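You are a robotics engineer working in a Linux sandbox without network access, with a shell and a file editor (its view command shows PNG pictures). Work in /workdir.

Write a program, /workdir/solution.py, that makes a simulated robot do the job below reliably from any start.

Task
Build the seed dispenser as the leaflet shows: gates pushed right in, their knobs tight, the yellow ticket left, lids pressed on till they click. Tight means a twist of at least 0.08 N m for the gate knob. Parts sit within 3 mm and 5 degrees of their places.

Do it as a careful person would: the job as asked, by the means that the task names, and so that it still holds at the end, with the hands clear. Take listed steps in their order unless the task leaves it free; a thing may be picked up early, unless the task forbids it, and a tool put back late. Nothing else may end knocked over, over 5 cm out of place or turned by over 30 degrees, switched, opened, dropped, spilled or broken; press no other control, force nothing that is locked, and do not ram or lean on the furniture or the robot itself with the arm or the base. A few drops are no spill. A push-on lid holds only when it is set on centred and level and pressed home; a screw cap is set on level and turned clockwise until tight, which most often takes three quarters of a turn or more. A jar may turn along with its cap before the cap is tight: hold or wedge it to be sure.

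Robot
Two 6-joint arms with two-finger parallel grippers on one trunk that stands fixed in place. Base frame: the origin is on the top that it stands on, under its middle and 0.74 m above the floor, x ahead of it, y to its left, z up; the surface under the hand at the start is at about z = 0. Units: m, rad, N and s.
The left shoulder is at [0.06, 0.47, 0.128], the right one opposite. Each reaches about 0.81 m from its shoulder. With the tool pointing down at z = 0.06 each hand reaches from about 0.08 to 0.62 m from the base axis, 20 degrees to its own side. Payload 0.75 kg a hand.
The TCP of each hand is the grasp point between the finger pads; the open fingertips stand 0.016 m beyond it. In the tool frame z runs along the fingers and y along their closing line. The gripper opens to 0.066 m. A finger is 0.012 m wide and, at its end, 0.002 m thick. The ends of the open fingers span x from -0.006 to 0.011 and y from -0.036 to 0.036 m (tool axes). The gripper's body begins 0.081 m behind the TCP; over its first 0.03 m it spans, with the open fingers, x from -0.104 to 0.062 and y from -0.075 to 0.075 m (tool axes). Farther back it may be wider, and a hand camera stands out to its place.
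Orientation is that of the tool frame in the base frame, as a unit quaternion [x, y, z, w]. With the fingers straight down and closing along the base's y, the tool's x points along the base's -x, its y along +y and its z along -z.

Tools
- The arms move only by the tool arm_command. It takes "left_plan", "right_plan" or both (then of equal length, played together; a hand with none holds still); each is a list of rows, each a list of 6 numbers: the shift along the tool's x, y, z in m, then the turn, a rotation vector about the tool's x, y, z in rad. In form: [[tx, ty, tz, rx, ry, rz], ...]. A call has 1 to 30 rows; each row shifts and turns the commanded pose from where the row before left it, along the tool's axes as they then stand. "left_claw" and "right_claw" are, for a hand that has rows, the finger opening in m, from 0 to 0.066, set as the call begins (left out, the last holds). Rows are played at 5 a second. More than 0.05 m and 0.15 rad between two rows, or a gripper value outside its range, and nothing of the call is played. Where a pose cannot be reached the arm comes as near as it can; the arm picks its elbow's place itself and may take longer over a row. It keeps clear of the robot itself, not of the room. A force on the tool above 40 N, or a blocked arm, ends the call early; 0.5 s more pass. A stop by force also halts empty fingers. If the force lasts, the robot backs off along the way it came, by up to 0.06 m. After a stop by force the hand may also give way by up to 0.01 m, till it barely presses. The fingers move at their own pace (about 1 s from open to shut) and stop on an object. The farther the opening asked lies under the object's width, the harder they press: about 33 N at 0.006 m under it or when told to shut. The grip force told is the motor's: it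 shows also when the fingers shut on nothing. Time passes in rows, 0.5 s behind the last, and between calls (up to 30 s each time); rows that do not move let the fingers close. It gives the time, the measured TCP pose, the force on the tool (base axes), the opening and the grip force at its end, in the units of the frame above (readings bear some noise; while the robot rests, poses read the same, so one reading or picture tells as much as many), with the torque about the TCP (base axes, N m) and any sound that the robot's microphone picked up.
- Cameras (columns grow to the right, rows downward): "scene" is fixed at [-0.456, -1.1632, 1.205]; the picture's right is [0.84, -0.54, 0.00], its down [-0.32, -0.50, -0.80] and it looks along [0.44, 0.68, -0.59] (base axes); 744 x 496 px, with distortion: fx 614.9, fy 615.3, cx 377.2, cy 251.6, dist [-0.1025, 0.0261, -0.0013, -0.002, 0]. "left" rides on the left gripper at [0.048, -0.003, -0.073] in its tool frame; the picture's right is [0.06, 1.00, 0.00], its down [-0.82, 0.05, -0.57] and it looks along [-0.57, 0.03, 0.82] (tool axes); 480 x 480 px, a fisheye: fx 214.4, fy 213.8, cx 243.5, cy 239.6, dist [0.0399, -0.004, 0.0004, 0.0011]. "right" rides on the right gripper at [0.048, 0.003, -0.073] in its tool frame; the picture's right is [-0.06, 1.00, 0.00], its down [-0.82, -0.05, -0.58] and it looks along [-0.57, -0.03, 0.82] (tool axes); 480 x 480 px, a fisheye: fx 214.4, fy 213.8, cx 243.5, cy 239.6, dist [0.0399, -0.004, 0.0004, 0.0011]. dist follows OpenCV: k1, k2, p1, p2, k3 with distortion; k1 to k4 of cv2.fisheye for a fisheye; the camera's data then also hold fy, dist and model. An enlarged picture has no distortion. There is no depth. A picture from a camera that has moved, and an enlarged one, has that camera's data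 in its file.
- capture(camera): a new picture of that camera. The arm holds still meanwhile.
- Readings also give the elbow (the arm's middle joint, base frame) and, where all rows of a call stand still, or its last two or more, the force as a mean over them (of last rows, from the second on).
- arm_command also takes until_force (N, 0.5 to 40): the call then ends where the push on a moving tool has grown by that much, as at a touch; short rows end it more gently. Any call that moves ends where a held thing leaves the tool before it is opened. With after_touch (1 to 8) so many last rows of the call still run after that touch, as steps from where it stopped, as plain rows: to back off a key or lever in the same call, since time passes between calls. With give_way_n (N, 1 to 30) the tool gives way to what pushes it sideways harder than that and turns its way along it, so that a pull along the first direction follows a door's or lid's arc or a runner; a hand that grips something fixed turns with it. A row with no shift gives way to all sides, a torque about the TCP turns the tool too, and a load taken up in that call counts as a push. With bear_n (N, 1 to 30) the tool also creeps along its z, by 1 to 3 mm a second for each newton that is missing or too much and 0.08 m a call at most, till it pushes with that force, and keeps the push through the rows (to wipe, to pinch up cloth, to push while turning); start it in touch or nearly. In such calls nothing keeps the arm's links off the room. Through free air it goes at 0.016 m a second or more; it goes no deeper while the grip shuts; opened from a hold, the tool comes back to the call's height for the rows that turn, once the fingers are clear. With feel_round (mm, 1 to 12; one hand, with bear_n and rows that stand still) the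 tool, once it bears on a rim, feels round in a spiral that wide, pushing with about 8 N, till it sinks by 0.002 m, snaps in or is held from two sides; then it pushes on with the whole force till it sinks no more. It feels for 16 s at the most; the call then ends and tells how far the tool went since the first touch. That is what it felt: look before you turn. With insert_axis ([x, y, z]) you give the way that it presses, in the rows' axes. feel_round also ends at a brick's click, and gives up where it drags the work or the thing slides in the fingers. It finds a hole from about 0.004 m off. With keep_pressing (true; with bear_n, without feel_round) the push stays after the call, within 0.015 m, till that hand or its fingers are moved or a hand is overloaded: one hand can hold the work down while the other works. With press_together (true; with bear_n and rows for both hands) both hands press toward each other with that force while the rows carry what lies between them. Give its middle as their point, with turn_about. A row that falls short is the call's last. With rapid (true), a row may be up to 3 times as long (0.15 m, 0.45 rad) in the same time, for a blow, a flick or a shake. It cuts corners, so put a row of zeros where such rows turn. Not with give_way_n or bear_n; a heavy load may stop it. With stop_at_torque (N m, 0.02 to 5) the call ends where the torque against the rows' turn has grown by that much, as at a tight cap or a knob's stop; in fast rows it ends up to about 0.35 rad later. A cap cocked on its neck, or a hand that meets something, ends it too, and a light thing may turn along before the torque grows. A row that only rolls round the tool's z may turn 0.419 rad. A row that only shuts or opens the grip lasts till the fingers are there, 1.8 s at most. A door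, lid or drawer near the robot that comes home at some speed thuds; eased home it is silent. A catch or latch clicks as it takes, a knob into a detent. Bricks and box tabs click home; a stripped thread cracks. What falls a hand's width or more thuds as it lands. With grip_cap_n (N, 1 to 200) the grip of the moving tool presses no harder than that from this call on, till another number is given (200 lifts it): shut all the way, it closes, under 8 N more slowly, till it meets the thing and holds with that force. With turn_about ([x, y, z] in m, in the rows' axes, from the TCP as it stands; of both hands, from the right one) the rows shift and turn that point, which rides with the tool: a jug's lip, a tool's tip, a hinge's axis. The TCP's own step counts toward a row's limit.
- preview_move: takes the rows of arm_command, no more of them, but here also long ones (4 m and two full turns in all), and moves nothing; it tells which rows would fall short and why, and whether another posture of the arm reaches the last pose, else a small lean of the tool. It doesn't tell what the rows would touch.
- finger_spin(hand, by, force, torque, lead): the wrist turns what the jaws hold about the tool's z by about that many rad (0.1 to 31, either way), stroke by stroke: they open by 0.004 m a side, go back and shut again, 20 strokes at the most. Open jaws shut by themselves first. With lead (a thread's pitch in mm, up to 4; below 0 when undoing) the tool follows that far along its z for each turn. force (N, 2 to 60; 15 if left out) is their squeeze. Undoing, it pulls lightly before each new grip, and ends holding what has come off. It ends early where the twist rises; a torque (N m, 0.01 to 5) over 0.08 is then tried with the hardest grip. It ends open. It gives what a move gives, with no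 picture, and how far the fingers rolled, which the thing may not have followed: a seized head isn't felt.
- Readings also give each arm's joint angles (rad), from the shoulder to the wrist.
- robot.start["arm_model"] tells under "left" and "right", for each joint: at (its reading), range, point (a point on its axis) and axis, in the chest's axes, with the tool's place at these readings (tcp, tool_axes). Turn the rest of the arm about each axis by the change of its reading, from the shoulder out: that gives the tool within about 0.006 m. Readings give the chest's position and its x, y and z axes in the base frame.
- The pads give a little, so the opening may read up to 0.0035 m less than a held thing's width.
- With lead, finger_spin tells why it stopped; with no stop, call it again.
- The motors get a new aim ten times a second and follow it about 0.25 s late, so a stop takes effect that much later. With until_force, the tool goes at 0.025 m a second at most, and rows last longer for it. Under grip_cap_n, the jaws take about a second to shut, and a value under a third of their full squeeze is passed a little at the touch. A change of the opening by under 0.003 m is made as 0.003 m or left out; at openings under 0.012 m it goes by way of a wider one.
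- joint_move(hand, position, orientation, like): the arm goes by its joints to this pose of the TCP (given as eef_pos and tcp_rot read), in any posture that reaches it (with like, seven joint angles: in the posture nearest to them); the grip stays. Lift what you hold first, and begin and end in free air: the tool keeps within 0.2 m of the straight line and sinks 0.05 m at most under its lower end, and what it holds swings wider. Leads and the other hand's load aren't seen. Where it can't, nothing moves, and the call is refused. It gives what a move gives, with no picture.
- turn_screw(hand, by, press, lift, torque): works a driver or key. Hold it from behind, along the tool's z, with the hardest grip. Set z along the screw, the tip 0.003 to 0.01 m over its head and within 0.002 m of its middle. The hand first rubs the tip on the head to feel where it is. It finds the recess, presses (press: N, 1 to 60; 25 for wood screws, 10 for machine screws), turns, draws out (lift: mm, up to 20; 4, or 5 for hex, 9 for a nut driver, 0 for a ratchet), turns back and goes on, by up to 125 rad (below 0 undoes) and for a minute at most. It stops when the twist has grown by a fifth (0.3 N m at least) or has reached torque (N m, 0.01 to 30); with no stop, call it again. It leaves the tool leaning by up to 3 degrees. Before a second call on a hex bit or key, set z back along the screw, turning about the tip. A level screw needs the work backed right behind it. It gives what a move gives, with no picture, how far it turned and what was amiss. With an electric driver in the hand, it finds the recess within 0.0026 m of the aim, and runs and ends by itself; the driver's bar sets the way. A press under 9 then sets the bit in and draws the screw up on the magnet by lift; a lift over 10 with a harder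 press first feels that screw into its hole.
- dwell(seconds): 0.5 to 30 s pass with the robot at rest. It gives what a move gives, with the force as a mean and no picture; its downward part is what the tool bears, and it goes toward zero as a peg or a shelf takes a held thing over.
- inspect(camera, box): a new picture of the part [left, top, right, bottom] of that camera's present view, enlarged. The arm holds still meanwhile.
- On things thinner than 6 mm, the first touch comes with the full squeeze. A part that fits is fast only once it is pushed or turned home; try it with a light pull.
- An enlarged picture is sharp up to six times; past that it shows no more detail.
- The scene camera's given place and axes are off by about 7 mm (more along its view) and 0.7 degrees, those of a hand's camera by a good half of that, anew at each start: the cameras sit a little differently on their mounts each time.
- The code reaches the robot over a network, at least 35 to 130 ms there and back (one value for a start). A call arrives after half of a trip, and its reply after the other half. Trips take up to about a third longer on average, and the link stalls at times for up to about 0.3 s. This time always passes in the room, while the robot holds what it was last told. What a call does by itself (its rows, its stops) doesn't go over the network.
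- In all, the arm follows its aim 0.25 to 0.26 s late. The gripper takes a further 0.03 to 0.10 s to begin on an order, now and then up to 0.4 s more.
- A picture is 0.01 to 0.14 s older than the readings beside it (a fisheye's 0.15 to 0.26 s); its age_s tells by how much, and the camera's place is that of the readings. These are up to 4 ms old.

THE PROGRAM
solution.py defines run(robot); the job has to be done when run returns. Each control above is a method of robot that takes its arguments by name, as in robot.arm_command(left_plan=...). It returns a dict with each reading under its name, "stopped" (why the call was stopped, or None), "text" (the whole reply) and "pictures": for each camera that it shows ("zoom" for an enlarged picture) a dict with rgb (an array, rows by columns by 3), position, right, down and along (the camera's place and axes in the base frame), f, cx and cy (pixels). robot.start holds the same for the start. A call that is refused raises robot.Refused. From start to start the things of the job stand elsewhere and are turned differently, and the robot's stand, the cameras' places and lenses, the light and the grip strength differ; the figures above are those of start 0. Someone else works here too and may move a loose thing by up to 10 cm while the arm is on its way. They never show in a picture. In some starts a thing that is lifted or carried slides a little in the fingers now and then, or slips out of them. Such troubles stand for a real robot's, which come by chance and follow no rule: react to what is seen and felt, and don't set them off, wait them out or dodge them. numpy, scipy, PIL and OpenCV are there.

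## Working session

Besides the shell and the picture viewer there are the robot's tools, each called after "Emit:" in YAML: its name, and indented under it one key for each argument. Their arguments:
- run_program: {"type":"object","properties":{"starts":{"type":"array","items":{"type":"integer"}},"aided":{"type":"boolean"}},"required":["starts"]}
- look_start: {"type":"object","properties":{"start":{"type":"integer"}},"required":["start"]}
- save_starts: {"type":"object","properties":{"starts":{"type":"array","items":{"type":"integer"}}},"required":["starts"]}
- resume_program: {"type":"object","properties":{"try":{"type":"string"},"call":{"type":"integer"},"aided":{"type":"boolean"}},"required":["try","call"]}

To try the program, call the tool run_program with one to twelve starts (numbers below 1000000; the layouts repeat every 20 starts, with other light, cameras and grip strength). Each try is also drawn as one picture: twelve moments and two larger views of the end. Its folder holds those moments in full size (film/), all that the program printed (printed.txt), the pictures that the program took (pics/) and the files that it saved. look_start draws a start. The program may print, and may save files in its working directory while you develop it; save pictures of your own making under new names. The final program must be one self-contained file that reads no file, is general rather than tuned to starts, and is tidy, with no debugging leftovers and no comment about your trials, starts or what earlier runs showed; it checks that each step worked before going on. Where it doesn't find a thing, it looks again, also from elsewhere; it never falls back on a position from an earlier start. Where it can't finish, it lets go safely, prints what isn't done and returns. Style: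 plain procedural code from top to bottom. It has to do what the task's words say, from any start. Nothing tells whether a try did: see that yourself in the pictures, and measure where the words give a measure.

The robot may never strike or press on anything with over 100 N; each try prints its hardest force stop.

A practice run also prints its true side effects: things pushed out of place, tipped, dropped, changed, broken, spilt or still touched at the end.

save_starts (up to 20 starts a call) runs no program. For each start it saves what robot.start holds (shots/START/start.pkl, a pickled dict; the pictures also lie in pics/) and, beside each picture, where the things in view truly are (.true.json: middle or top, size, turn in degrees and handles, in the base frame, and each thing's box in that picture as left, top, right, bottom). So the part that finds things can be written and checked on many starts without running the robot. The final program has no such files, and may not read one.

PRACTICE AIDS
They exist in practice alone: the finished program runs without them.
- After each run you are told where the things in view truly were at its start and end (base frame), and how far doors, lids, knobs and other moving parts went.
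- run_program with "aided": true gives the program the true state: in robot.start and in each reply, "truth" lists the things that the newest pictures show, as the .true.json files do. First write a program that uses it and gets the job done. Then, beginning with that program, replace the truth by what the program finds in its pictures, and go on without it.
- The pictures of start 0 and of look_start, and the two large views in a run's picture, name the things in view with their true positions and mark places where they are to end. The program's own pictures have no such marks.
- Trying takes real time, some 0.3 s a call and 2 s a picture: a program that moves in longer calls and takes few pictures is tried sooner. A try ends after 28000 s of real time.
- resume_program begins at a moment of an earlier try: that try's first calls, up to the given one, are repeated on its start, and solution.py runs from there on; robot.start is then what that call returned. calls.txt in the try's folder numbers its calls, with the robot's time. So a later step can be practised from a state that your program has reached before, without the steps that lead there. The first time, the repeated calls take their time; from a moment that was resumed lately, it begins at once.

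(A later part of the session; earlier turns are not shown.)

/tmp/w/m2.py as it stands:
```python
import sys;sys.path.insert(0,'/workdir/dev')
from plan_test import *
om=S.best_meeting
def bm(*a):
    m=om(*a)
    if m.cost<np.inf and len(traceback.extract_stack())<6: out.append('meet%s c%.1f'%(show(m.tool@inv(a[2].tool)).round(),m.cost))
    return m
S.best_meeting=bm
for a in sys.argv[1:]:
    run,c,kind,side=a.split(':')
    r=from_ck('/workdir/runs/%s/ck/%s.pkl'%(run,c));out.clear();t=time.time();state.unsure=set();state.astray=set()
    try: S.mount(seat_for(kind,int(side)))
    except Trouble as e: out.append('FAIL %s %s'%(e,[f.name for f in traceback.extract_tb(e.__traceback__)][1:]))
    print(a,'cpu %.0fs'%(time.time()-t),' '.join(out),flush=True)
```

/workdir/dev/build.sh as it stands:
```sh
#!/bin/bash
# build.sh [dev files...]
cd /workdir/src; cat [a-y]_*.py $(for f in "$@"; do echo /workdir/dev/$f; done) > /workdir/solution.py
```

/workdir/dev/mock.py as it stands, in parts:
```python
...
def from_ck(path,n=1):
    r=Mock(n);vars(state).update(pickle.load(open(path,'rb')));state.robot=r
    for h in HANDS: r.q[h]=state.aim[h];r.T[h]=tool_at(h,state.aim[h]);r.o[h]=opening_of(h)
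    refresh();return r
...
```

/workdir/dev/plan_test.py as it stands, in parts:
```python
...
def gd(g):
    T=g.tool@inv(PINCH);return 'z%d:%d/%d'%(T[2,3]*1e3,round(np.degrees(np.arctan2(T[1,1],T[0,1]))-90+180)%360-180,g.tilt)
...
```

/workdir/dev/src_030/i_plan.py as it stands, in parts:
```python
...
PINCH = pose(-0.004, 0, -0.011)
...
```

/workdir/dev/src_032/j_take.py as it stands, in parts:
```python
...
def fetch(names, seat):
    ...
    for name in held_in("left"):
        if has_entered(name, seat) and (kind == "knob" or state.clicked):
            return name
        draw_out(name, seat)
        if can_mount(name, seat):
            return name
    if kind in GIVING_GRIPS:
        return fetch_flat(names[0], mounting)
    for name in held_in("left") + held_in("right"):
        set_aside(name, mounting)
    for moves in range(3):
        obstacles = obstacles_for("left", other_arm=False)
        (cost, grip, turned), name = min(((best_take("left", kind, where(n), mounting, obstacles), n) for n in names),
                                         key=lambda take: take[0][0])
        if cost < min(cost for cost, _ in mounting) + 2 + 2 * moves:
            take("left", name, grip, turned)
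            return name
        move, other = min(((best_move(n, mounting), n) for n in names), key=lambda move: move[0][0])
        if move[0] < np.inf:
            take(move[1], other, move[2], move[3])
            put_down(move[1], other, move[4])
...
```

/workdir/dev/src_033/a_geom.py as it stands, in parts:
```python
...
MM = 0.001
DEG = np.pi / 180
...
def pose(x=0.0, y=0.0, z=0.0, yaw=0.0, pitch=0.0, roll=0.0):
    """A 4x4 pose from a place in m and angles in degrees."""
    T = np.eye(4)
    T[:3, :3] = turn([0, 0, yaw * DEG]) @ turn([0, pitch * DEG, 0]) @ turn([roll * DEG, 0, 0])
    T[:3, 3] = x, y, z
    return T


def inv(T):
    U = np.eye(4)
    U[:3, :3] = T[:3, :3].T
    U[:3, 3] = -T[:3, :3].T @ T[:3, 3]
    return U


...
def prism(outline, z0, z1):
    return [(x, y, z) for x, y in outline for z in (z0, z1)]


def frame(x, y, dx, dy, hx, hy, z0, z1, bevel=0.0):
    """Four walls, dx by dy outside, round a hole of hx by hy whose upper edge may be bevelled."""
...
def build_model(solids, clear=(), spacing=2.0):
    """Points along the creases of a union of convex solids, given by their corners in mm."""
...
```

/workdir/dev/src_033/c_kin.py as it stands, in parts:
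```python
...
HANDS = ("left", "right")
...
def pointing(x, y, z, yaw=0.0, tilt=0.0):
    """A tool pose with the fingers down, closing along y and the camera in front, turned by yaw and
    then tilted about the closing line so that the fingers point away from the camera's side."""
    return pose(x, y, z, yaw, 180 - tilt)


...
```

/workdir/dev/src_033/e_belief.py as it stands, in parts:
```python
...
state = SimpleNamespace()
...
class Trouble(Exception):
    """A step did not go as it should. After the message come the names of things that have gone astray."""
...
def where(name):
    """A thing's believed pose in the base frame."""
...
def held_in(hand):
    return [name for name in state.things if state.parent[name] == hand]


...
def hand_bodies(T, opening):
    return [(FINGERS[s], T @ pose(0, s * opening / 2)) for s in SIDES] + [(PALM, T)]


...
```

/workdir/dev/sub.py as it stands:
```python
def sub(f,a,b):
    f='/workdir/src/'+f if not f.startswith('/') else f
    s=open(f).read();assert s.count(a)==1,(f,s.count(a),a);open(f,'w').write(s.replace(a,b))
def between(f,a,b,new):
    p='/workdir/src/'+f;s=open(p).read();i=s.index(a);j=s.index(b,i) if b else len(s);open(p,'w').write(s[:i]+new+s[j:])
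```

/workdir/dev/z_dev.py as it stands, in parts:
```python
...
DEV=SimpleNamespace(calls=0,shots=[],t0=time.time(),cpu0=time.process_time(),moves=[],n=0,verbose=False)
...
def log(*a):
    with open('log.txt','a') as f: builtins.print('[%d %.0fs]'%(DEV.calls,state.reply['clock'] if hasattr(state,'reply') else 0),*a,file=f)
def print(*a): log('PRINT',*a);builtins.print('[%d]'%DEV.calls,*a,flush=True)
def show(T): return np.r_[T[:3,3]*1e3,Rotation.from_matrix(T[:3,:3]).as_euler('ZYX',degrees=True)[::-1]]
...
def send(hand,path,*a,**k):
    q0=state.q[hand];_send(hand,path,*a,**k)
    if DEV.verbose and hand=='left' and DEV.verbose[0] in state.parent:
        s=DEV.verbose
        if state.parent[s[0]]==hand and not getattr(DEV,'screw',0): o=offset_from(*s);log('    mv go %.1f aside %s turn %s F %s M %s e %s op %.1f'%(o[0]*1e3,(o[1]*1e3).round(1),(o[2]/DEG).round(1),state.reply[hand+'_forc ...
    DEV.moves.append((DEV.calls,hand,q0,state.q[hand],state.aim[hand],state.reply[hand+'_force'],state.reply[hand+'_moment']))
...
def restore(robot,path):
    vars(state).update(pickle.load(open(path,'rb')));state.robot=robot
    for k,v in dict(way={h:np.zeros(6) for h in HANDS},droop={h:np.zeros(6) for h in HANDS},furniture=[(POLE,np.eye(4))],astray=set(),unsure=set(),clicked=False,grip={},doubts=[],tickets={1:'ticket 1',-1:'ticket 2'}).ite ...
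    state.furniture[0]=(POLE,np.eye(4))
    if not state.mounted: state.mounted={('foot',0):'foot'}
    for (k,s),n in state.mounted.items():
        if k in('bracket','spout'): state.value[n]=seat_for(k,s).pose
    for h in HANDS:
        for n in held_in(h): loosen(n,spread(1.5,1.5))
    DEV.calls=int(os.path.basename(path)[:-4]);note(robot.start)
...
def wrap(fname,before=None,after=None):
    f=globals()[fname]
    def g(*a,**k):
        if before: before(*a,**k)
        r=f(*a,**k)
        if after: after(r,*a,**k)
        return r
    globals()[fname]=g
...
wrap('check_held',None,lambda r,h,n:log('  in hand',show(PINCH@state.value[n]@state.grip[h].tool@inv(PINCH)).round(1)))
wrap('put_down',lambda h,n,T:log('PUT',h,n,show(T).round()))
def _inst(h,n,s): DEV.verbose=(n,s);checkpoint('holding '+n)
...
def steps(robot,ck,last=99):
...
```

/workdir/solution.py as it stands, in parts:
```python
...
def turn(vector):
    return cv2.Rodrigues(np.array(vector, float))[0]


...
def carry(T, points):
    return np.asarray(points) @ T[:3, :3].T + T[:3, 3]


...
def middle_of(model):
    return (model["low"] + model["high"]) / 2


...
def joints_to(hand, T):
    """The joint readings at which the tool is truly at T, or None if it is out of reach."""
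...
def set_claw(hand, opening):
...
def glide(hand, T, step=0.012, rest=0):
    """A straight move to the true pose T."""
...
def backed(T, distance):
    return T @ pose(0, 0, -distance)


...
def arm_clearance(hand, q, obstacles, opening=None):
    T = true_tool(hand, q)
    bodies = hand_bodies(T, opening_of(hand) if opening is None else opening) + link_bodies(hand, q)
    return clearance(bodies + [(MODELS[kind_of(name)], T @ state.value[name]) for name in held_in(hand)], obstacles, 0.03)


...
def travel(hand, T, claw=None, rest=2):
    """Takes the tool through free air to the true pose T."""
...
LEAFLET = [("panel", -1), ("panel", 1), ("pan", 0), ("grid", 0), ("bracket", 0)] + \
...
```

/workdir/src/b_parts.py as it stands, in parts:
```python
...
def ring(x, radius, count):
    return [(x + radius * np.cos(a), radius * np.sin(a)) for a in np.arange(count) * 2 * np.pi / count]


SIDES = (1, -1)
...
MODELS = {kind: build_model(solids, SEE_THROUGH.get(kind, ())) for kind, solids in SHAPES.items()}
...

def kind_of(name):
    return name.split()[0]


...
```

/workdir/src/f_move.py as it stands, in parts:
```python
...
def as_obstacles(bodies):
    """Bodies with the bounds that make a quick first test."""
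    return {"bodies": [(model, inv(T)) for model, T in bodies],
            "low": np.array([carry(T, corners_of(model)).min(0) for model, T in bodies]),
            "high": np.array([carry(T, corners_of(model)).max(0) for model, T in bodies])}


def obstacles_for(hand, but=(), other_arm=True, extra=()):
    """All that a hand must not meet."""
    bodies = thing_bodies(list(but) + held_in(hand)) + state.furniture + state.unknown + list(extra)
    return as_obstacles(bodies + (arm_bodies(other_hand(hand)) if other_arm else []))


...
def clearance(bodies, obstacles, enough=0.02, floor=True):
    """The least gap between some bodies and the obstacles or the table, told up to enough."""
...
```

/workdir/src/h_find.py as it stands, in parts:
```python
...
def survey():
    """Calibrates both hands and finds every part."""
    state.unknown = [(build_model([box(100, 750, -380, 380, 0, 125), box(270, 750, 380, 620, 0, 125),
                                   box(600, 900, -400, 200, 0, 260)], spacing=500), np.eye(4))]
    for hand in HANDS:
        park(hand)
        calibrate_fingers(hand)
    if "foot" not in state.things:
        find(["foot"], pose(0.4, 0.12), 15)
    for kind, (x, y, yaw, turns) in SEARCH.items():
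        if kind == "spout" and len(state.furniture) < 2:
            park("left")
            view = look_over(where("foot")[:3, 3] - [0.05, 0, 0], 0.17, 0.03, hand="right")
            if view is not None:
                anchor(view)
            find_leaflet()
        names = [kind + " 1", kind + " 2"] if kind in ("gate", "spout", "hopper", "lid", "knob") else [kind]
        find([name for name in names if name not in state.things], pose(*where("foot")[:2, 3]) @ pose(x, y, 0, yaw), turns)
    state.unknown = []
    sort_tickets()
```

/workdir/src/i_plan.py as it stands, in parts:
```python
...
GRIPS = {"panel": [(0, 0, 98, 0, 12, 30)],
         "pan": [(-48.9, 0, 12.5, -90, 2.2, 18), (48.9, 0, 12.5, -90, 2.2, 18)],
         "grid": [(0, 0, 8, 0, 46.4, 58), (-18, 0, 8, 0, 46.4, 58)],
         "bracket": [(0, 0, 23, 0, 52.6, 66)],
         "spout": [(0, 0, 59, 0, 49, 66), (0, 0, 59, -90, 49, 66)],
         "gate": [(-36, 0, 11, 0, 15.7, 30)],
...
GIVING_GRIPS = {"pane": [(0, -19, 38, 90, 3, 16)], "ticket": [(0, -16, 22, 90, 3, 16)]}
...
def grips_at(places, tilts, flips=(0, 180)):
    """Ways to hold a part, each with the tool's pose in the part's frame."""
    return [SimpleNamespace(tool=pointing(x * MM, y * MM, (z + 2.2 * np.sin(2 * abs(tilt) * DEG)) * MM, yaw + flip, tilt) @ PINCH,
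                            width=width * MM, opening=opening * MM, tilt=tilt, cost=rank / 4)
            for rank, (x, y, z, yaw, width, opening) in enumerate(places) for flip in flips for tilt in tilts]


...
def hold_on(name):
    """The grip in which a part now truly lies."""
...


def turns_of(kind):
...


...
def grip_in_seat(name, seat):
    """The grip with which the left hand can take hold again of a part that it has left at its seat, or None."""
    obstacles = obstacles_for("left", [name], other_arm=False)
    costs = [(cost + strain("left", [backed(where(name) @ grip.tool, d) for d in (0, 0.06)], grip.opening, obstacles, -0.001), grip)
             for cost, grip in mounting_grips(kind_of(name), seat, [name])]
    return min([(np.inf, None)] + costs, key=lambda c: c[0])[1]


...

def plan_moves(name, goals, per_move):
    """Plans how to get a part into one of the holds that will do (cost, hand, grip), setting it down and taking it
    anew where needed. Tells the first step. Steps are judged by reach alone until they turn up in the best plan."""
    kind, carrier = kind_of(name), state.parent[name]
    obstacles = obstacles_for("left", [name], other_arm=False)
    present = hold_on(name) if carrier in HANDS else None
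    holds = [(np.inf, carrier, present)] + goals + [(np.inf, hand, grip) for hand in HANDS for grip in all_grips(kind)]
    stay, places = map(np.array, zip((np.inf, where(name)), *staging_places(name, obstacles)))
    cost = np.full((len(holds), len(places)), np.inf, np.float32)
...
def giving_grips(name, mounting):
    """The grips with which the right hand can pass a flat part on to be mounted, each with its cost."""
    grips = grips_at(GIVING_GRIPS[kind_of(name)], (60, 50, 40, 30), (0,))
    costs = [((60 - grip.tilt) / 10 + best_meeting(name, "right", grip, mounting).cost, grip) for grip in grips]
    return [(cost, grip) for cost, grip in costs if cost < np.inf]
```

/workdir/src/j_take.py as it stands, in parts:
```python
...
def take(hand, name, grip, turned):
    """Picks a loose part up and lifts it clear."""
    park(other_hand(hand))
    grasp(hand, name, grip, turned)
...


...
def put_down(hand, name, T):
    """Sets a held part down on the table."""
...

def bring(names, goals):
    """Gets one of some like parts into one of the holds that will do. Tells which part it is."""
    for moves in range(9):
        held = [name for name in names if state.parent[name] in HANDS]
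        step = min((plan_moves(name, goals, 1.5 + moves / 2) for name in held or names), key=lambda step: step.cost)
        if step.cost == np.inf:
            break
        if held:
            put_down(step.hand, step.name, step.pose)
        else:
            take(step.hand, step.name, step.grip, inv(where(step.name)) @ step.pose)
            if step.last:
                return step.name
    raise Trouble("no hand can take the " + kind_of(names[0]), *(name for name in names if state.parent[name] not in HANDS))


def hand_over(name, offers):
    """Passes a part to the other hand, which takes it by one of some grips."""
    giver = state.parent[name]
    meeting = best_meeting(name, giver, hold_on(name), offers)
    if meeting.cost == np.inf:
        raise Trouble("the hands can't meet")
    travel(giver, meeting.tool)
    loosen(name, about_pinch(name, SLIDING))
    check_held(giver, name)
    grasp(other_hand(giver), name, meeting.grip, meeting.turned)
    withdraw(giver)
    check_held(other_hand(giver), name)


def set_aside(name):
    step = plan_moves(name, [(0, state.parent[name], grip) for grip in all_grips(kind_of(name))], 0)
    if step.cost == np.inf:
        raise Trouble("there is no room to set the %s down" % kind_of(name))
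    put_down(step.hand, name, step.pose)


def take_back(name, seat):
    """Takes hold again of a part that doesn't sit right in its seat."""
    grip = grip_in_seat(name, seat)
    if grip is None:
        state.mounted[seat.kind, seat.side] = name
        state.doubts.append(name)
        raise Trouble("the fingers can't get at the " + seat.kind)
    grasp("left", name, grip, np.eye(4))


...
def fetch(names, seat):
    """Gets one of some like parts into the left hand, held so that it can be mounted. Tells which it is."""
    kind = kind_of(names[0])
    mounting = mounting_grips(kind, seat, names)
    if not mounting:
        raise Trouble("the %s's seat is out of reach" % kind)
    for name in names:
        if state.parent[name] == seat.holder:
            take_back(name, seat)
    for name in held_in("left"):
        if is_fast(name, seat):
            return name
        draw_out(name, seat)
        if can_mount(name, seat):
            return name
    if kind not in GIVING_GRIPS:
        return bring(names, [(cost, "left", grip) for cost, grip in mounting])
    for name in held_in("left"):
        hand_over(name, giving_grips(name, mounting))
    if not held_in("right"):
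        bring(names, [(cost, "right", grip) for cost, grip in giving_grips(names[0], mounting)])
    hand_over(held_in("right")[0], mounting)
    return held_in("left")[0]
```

View /tmp/a.png

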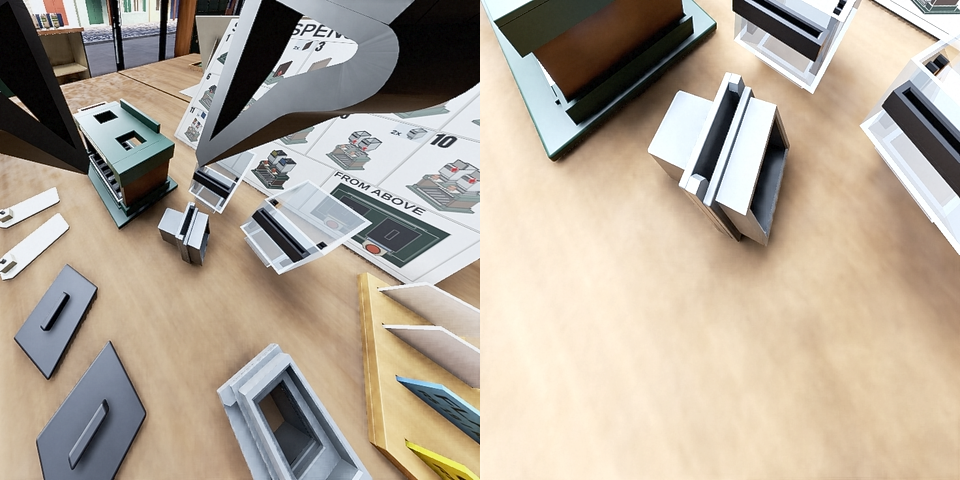

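```bash
cd /workdir; cat > /tmp/e3.py <<'EOF'
import sys;sys.path.insert(0,'/workdir/dev')
from sub import *
between('i_plan.py','# More places for the pads','# The flat parts are passed','''# More places for the pads, on parts that have toppled: with the fingers closing across the part, and along its height.
SPARE_GRIPS = {"spout": [(0, 0, 42.5, 0, 56, 66), (0, 0, 18, 0, 36, 54), (0, 0, 18, -90, 36, 54)]
               + [(s * x, s * y, 57, yaw, 4, 20) for s in SIDES for x, y, yaw in ((0, 22.5, 0), (22.5, 0, -90))],
               "hopper": [(12, 0, 75, 0, 58, 66), (0, 0, 8, 0, 40, 58), (0, 0, 8, -90, 40, 58), (-42.6, 0, 96, 0, 50, 64)]
               + [(s * x, s * y, 7, yaw, 3, 18) for s in SIDES for x, y, yaw in ((0, 18.5, 0), (18.5, 0, -90))],
               "knob": [(0, 0, 9.5, 0, 25, 42)]}
LENGTHWISE_GRIPS = {"spout": [(s * x, s * y, 50, 0, 28, 44) for s in SIDES for x, y in ((0, 24.5), (24.5, 0))],
                    "hopper": [(-44.5, 0, 96.2, 0, 15.5, 30)], "knob": [(0, 0, 9.5, 0, 19, 36)]}
''')
between('i_plan.py','def grips_at(','def hold_on(','''def grips_at(places, tilts, flips=(0, 180), roll=0):
    """Ways to hold a part, each with the tool's pose in the part's frame."""
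    return [SimpleNamespace(tool=pose(x * MM, y * MM, (z + (0 if roll else 2.2 * np.sin(2 * abs(tilt) * DEG))) * MM, roll=roll)
                            @ pointing(0, 0, 0, yaw + flip, tilt) @ PINCH,
                            width=width * MM, opening=opening * MM, tilt=tilt, cost=rank / 4 + roll / 60)
            for rank, (x, y, z, yaw, width, opening) in enumerate(places) for flip in flips for tilt in tilts]


@cache
def all_grips(kind):
    """The ways to hold a kind of part from any side, in which only the pads touch it."""
    part, tilts = as_obstacles([(MODELS[kind], np.eye(4))]), range(-180, 180, 10)
    grips = grips_at(GRIPS[kind] + SPARE_GRIPS.get(kind, []), tilts) + grips_at(LENGTHWISE_GRIPS.get(kind, []), tilts, roll=90)
    return [grip for grip in grips
            if all(clearance(hand_bodies(grip.tool, opening), part, 0.002, False) > 0 for opening in (grip.opening, grip.width + 0.002))]


''')
EOF
python /tmp/e3.py; dev/build.sh; cd /tmp/w; cat > m4.py <<'EOF'
import sys;sys.path.insert(0,'/workdir/dev')
from plan_test import *
import collections
for k in ('spout','hopper','knob','panel'):
    c=collections.defaultdict(list)
    for g in all_grips(k): c[round(g.cost,2),g.width*1e3].append(g.tilt)
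    print(k,len(all_grips(k)),{a:(len(v),min(v),max(v)) for a,v in c.items()})
r=from_ck('/workdir/runs/033_start57/ck/1082.pkl');n=held_in('left')[0];h=hold_on(n);print(show(h.tool@inv(PINCH)),gd(state.grip['left']),show(state.grip['left'].tool@inv(PINCH)))
for g in grips_at(GIVING_GRIPS['pane'],(60,50,40,30),(0,)):
    for t in turns_of('pane'): print(g.tilt,clearance(hand_bodies(t@g.tool,g.opening),as_obstacles(hand_bodies(h.tool,h.opening)),floor=False))
EOF
python m4.py; python m2.py 033_start47:402:spout:1
```

```text
spout 339 {(0.0, 49.0): (32, -70, 80), (0.25, 49.0): (32, -70, 80), (0.5, 56.0): (72, -180, 170), (0.75, 36.00000000000001): (37, -180, 170), (1.0, 36.00000000000001): (38, -180, 170), (1.25, 4.0): (16, -30, 40), (1.5, 4.0): (16, -30, 40), (1.75, 4.0): (16, -30, 40), (2.0, 4.0): (16, -30, 40), (1.5, 28.0): (16, -180, 170), (1.75, 28.0): (16, -120, 130), (2.0, 28.0): (16, -30, 40), (2.25, 28.0): (16, -120, 130)}
hopper 336 {(0.0, 58.0): (60, -150, 140), (0.25, 3.0): (16, -30, 40), (0.5, 3.0): (20, -50, 50), (0.75, 3.0): (20, -50, 50), (1.0, 58.0): (72, -180, 170), (1.25, 40.0): (38, -180, 170), (1.5, 40.0): (36, -180, 170), (2.0, 3.0): (15, -180, 170), (2.25, 3.0): (14, -180, 170), (2.5, 3.0): (14, -180, 170), (2.75, 3.0): (15, -180, 170), (1.5, 15.5): (16, -120, 130)}
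knob 216 {(0.0, 25.0): (72, -180, 170), (0.25, 25.0): (72, -180, 170), (1.5, 19.0): (72, -180, 170)}
panel 52 {(0.0, 12.0): (52, -130, 120)}
[  0.5   1.9  59.5 179.5  11.3  89.3] z59:-90/40 [   0.     2.    59.2 -180.    40.    90. ]
60 -0.010590807483868855
60 0.00018145407966566052
50 -0.014907583792911572
50 -0.016044764432787004
40 -0.013317673004513409
40 -0.025523273808162134
30 -0.013731061907943914
30 -0.02073316998039275
033_start47:402:spout:1 cpu 5s r:spo1(z50:117/-50) @124,73,60L l:spo1(z60:0/30)
```

```bash
cd /workdir; cat > /tmp/e4.py <<'EOF'
import sys;sys.path.insert(0,'/workdir/dev')
from sub import *
sub('i_plan.py','''(60, 50, 40, 30), (0,))
    costs = [((60 - grip.tilt) / 10 +''','''range(30, 101, 10), (0,))
    costs = [(abs(60 - grip.tilt) / 10 +''')
sub('i_plan.py','''def plan_moves(name, goals, per_move):''','''def plan_moves(name, goals, per_move, ignoring=()):''')
sub('i_plan.py','''    obstacles = obstacles_for("left", [name], other_arm=False)
    present''','''    obstacles = obstacles_for("left", [name, *ignoring], other_arm=False)
    present''')
between('j_take.py','def bring(','def hand_over(','''def any_hold(name, hands=HANDS):
    return [(0, hand, grip) for hand in hands for grip in all_grips(kind_of(name))]


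def set_aside(name):
    step = plan_moves(name, any_hold(name), 0)
    if step.cost == np.inf:
        raise Trouble("there is no room to set the %s down" % kind_of(name))
    put_down(step.hand, name, step.pose)


def make_room(name, goals):
    """Moves a loose part away that keeps the hands from another. Tells whether there was one to move."""
    loose = [other for other in state.things if state.parent[other] is None and other != name and kind_of(other) in GRIPS]
    loose.sort(key=lambda other: np.linalg.norm((where(other) - where(name))[:2, 3]))
    for count in range(1, 5):
        wanted = plan_moves(name, goals, 1.5, loose[:count])
        if wanted.cost < np.inf:
            step = plan_moves(loose[count - 1], any_hold(loose[count - 1]), 9)
            if step.cost < np.inf:
                take(step.hand, step.name, step.grip, inv(where(step.name)) @ step.pose)
                state.keep_out = [(PATCH, pose(*where(name)[:2, 3]))]
                set_aside(step.name)
                state.keep_out = []
                return True
    return False


def bring(names, goals):
    """Gets one of some like parts into one of the holds that will do. Tells which part it is."""
    for moves in range(12):
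        held = [name for name in names if state.parent[name] in HANDS]
        step = min((plan_moves(name, goals, 1.5 + moves / 2) for name in held or names), key=lambda step: step.cost)
        if step.cost == np.inf:
            if held or not make_room(names[0], goals):
                break
        elif held:
            put_down(step.hand, step.name, step.pose)
        else:
            take(step.hand, step.name, step.grip, inv(where(step.name)) @ step.pose)
            if step.last:
                return step.name
    raise Trouble("no hand can take the " + kind_of(names[0]), *(name for name in names if state.parent[name] is None))


''')
between('j_take.py','''def set_aside(name):
    step = plan_moves(name, [(0''','def take_back(','')
sub('j_take.py','def any_hold(name, hands=HANDS):\n    return [(0, hand, grip) for hand in hands','def any_hold(name):\n    return [(0, hand, grip) for hand in HANDS')
sub('j_take.py','''    for name in names:
        if state.parent[name] == seat.holder:''','''    for name in held_in("left") + held_in("right"):
        if name not in names:
            set_aside(name)
    for name in names:
        if state.parent[name] == seat.holder:''')
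sub('f_move.py','state.unknown','state.keep_out')
s=open('/workdir/src/h_find.py').read().replace('state.unknown','state.keep_out');open('/workdir/src/h_find.py','w').write(s)
sub('b_parts.py','''

def kind_of(''','''PATCH = build_model([prism(ring(0, 150, 8), -2, 0)], spacing=30)


def kind_of(''')
sub('../dev/z_dev.py',"doubts=[],tickets","doubts=[],keep_out=[],tickets")
sub('../dev/mock.py',"state.robot=r\n","state.robot=r;state.keep_out=[]\n")
sub('../dev/z_dev.py',"wrap('put_down'","wrap('make_room',lambda n,g:log('MAKE ROOM',n))\nwrap('put_down'")
EOF
python /tmp/e4.py; dev/build.sh; cd /tmp/w;  python m2.py 033_start57:1082:pane:-1; (python /workdir/dev/fall_test.py spout 2 5 12 13 14 15 16 17 18 19 > fs.txt 2>&1 &  python /workdir/dev/fall_test.py hopper 2 5 12 13 14 15 16 17 18 19 > fh.txt 2>&1; wait); cut -c1-220 fs.txt fh.txt
```

```text
033_start57:1082:pane:-1 cpu 3s meet[220.  60. 240.  15.   0.   0.] c4.4 meet[220.  -0. 240.   0.   0.   0.] c3.2 meet[220.  60. 240.   0.   0.   0.] c2.2 meet[220. -60. 240. -15.   0.   0.] c2.2 meet[220.   0. 240. -15.   0.   0.] c2.2 meet[220. -60. 240. -15.   0.   0.] c2.3 meet[270. -60. 240. -15.   0.   0.] c2.5 meet[270. -60. 240. -15.   0.   0.] c2.6 meet[220.  60. 240. -15.   0.  -0.] c4.2 r:pan1(z39:90/70) meet[220.  -0. 240. -15.   0.   0.] c2.2 l:pan1(z59:-90/40)
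2 (180, 0) [330. -82.] 3s r:spo1(z15:-90/130) @184,79,-120L l:spo1(z60:-90/30)
2 (0, -82) [ 384. -171.] 7s r:spo2(z18:-90/-90) @180,15,30L l:spo2(z60:-90/-60) @160,155,-90 l:spo2(z59:0/0)
2 (0, -82) [298.  -4.] 6s r:spo1(z18:90/90) @139,64,-150L r:spo1(z61:-90/-40) @320,-65,-90 l:spo1(z60:0/20)
5 (-68, 0) [ 333. -163.] 2s r:spo1(z60:-180/30) @180,55,-90 l:spo1(z60:0/20)
5 (180, 0) [414. -63.] 15s r:hop2(z104:0/30) @180,64,90 r:spo2(z17:90/-170) @344,-162,-30L l:spo2(z16:-180/-120) @280,209,90L l:spo2(z60:0/30)
5 (0, 82) [304. -15.] 2s r:spo1(z18:-90/90) @159,35,150L l:spo1(z61:-90/40)
12 (-68, 0) [ 317. -120.] 1s l:spo1(z59:0/0)
12 (0, -82) [379. -52.] 2s r:spo2(z60:90/30) @322,-4,-60 l:spo2(z59:-90/0)
12 (180, 0) [306. -14.] 5s r:spo1(z40:-180/130) @167,84,-30L l:spo1(z59:0/0)
13 (180, 0) [434. -96.] 7s r:hop1(z103:0/10) @120,44,90 r:spo1(z15:-90/140) @255,208,180L l:spo1(z60:-90/30)
13 (180, 0) [360. -47.] 4s r:spo2(z40:0/-120) @240,-191,-90L l:spo2(z59:0/0)
13 (180, 0) [294.  43.] 3s r:spo1(z40:0/130) @155,133,120L l:spo1(z61:0/40)
14 (0, 82) [286. -94.] 2s r:spo1(z61:90/-50) @117,75,-120 l:spo1(z59:0/0)
14 (180, 0) [315.  -6.] 6s l:spo2(z16:-90/-120) @149,68,60L RRT:grasp/travel3 l:spo2(z60:90/30)
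14 (180, 0) [262.  15.] 11s r:spo1(z41:0/-170) @117,-164,-120L l:spo1(z40:-180/-130) @146,215,-150L l:spo1(z61:0/40)
15 (180, 0) [ 370. -195.] 3s r:spo1(z15:0/130) @166,104,150L l:spo1(z60:0/30)
15 (-68, 0) [ 399. -120.] 3s r:spo2(z60:-180/30) @300,-5,-90 l:spo2(z59:0/0)
15 (0, -82) [305.  -7.] 1s r:spo1(z58:90/30) @165,60,0 l:spo1(z60:-90/20)
16 (82, 0) [ 295. -188.] 2s r:spo1(z60:0/70) @135,22,150 l:spo1(z60:0/30)
16 (82, 0) [318. -81.] 3s r:spo2(z59:0/80) @124,-6,60L l:spo2(z61:0/40)
16 (0, -82) [291.   3.] 7s l:spo1(z18:-90/-90) @209,48,60L l:spo1(z61:90/40) @300,-5,-90 l:spo1(z60:0/20)
17 (-68, 0) [ 371. -162.] 3s r:spo1(z60:0/-30) @164,-42,-30 l:spo1(z60:0/20)
17 (180, 0) [335. -21.] 6s l:spo2(z15:90/-130) @95,180,60L RRT:put_down/travel4 l:spo2(z61:-90/40)
17 (0, -82) [317. -81.] 3s r:spo1(z18:90/90) @148,-189,-30L r:spo1(z61:90/40) @162,-44,-60 l:spo1(z60:0/20)
18 (180, 0) [318. -74.] 4s r:spo1(z15:-90/140) @164,99,-120L l:spo1(z60:-90/30)
18 (0, -82) [416. -36.] 4s r:spo2(z50:117/60) @260,-91,-90L l:spo2(z59:-180/10)
18 (0, -82) [281. -51.] 3s r:spo1(z61:-90/-50) @222,-64,-60 l:spo1(z59:0/10)
19 (82, 0) [ 379. -156.] 2s r:spo1(z59:0/80) @124,13,60L l:spo1(z60:0/30)
19 (82, 0) [333. -43.] 1s l:spo2(z60:0/30)
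19 (0, -82) [291. -15.] 5s l:spo1(z50:0/40) @215,206,-120L RRT:grasp/travel4 l:spo1(z61:0/40)
2 (180, 0) [ 448. -161.] 5s r:hop1(z6:-90/150) @387,-152,-120L RRT:grasp/travel3 l:hop1(z107:-90/50)
2 (0, -90) [486. -51.] 3s FAIL ('no hand can take the hopper', 'hopper 2') ['fetch', 'bring']
/workdir/solution.py:1867: UserWarning: Gimbal lock detected. Setting third angle to zero since it is not possible to uniquely determine all angles.
  put_down(step.hand, step.name, step.pose)
2 (0, -90) [333. -75.] 3s r:hop1(z96:0/60) @280,-237,90L l:hop1(z105:0/50)
5 (-79, 0) [ 456. -126.] 2s r:hop1(z105:-180/40) @240,75,-90 l:hop1(z105:0/40)
5 (180, 0) [ 504. -110.] 5s r:hop2(z73:0/150) @189,71,150L l:hop2(z105:0/40)
5 (0, -90) [284.  76.] 2s r:hop1(z107:90/40) @284,40,0 RRT:put_down/travel2 l:hop1(z105:0/40)
12 (-79, 0) [ 411. -103.] 4s l:hop1(z105:0/-50) @237,135,-120 l:hop1(z104:0/20)
12 (0, -90) [489. -51.] 3s FAIL ('no hand can take the hopper', 'hopper 2') ['fetch', 'bring']
12 (180, 0) [318.  -2.] 4s l:hop1(z5:90/-130) @207,92,150L RRT:put_down/travel4 l:hop1(z107:-90/40)
13 (180, 0) [ 368. -101.] 4s l:hop1(z5:-180/-140) @220,257,-90L l:hop1(z105:0/50)
13 (180, 0) [515.  -1.] 5s r:hop2(z100:-180/-140) @389,-88,150L RRT:park/travel2 l:hop2(z105:0/40)
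13 (-79, 0) [308. -20.] 3s r:hop1(z76:-180/70) @302,-24,-60 l:hop1(z104:0/30)
14 (0, 90) [436. -90.] 5s l:hop1(z5:-90/150) @192,187,-30L RRT:put_down/travel5 l:hop1(z107:-90/50)
14 (180, 0) [392.   6.] 4s r:hop2(z5:90/-140) @184,87,-150L l:hop2(z107:-90/40)
14 (-79, 0) [284. -16.] 5s r:hop1(z101:-180/110) @369,-128,-30L r:hop1(z105:-180/40) @260,35,-90 l:hop1(z103:0/10)
15 (180, 0) [ 494. -185.] 3s r:hop1(z5:-180/-140) @188,70,120L l:hop1(z105:0/40)
15 (-79, 0) [ 500. -125.] 3s r:hop2(z105:-180/40) @222,55,-60 l:hop2(z104:0/20)
15 (0, -90) [353. -60.] 5s l:hop1(z7:90/100) @187,167,-150L RRT:put_down/travel3 r:hop1(z107:90/40) @304,0,0 l:hop1(z105:0/40)
16 (90, 0) [ 433. -161.] 4s r:hop1(z103:0/90) @389,-88,150L l:hop1(z105:0/40)
16 (90, 0) [ 463. -128.] 4s r:hop2(z103:-180/-90) @389,-88,150L l:hop2(z105:0/40)
16 (180, 0) [340. -87.] 4s r:hop1(z5:0/130) @251,170,60L RRT:put_down/travel3 l:hop1(z105:0/50)
17 (-79, 0) [ 494. -135.] 3s r:hop1(z104:-180/70) @322,-24,-60 l:hop1(z104:0/30)
17 (180, 0) [391. -20.] 5s r:hop2(z100:-180/-140) @389,-108,150L RRT:park/travel2 l:hop2(z105:0/40)
17 (0, 90) [317. -81.] 2s r:hop1(z107:-90/40) @217,95,-120 l:hop1(z104:0/30)
18 (180, 0) [ 448. -100.] 6s r:hop1(z72:0/-130) @288,-169,-60L r:hop1(z105:-180/40) @280,95,-90 l:hop1(z104:0/30)
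18 (0, -90) [494. -28.] 3s FAIL ('no hand can take the hopper', 'hopper 2') ['fetch', 'bring']
18 (180, 0) [302. -46.] 4s l:hop1(z5:-180/-140) @248,209,-120L l:hop1(z105:0/50)
19 (90, 0) [ 492. -132.] 2s r:hop1(z103:-180/-90) @248,149,-120L l:hop1(z105:0/50)
19 (90, 0) [460. -96.] 3s r:hop2(z104:-180/-60) @304,-22,-30 l:hop2(z104:0/20)
19 (0, -90) [251.  49.] 4s l:hop1(z7:90/100) @187,207,-150L r:hop1(z107:90/40) @264,177,-30 l:hop1(z105:0/40)
```

```bash
cd /workdir; cat > dev/drop.py <<'EOF'
DEV.dropped=set()
_take0=take
def take(hand,name,grip,turned):
    _take0(hand,name,grip,turned)
    if kind_of(name) in DROP and name not in DEV.dropped:
        DEV.dropped.add(name)
        rng=np.random.default_rng(int(abs(where('foot')[0,3])*1e6)+len(DEV.dropped))
        for k in range(200):
            a=rng.uniform(0,2*np.pi);v=np.array([np.cos(a),np.sin(a),0])*rng.uniform(15,45)*DEG
            T=where(hand).copy();T[:3,:3]=turn(v)@T[:3,:3];T[:3,3]+=[rng.uniform(-.04,.02),rng.uniform(-.03,.03),rng.uniform(0.01,.03)]
            q=joints_to(hand,T)
            if q is not None and arm_clearance(hand,q,obstacles_for(hand),0.066)>.02: break
        else: T=where(hand)
        travel(hand,T);set_claw(hand,0.066);send(hand,[state.aim[hand]],rest=4)
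        glide(hand,backed(where(hand),.03));set_claw(hand,0.0)
        raise Trouble('forced drop of '+name)
def _truth(r,n):
    t=state.robot.capture(camera='scene').get('truth',[]);c=carry(where(n),middle_of(MODELS[kind_of(n)]))
    t=sorted([x for x in t if 'centre' in x and kind_of(n) in x['name']],key=lambda x:np.linalg.norm(np.array(x['centre'])-c))
    log('TRUTH',n,(c*1e3).round(),[{k:v for k,v in x.items() if k in('centre','yaw','tilt','size')} for x in t[:1]])
wrap('find_again',None,_truth)
EOF
cat > dev/main.py <<'EOF'
DROP=('spout','hopper')
def run(robot): steps(robot,None,[s for s in LEAFLET if s[0] in('panel','bracket','spout','hopper')])
EOF
dev/build.sh z_dev.py drop.py main.py; python -m py_compile solution.py; cp -r src dev/src_034
```

```text
(no output)
```

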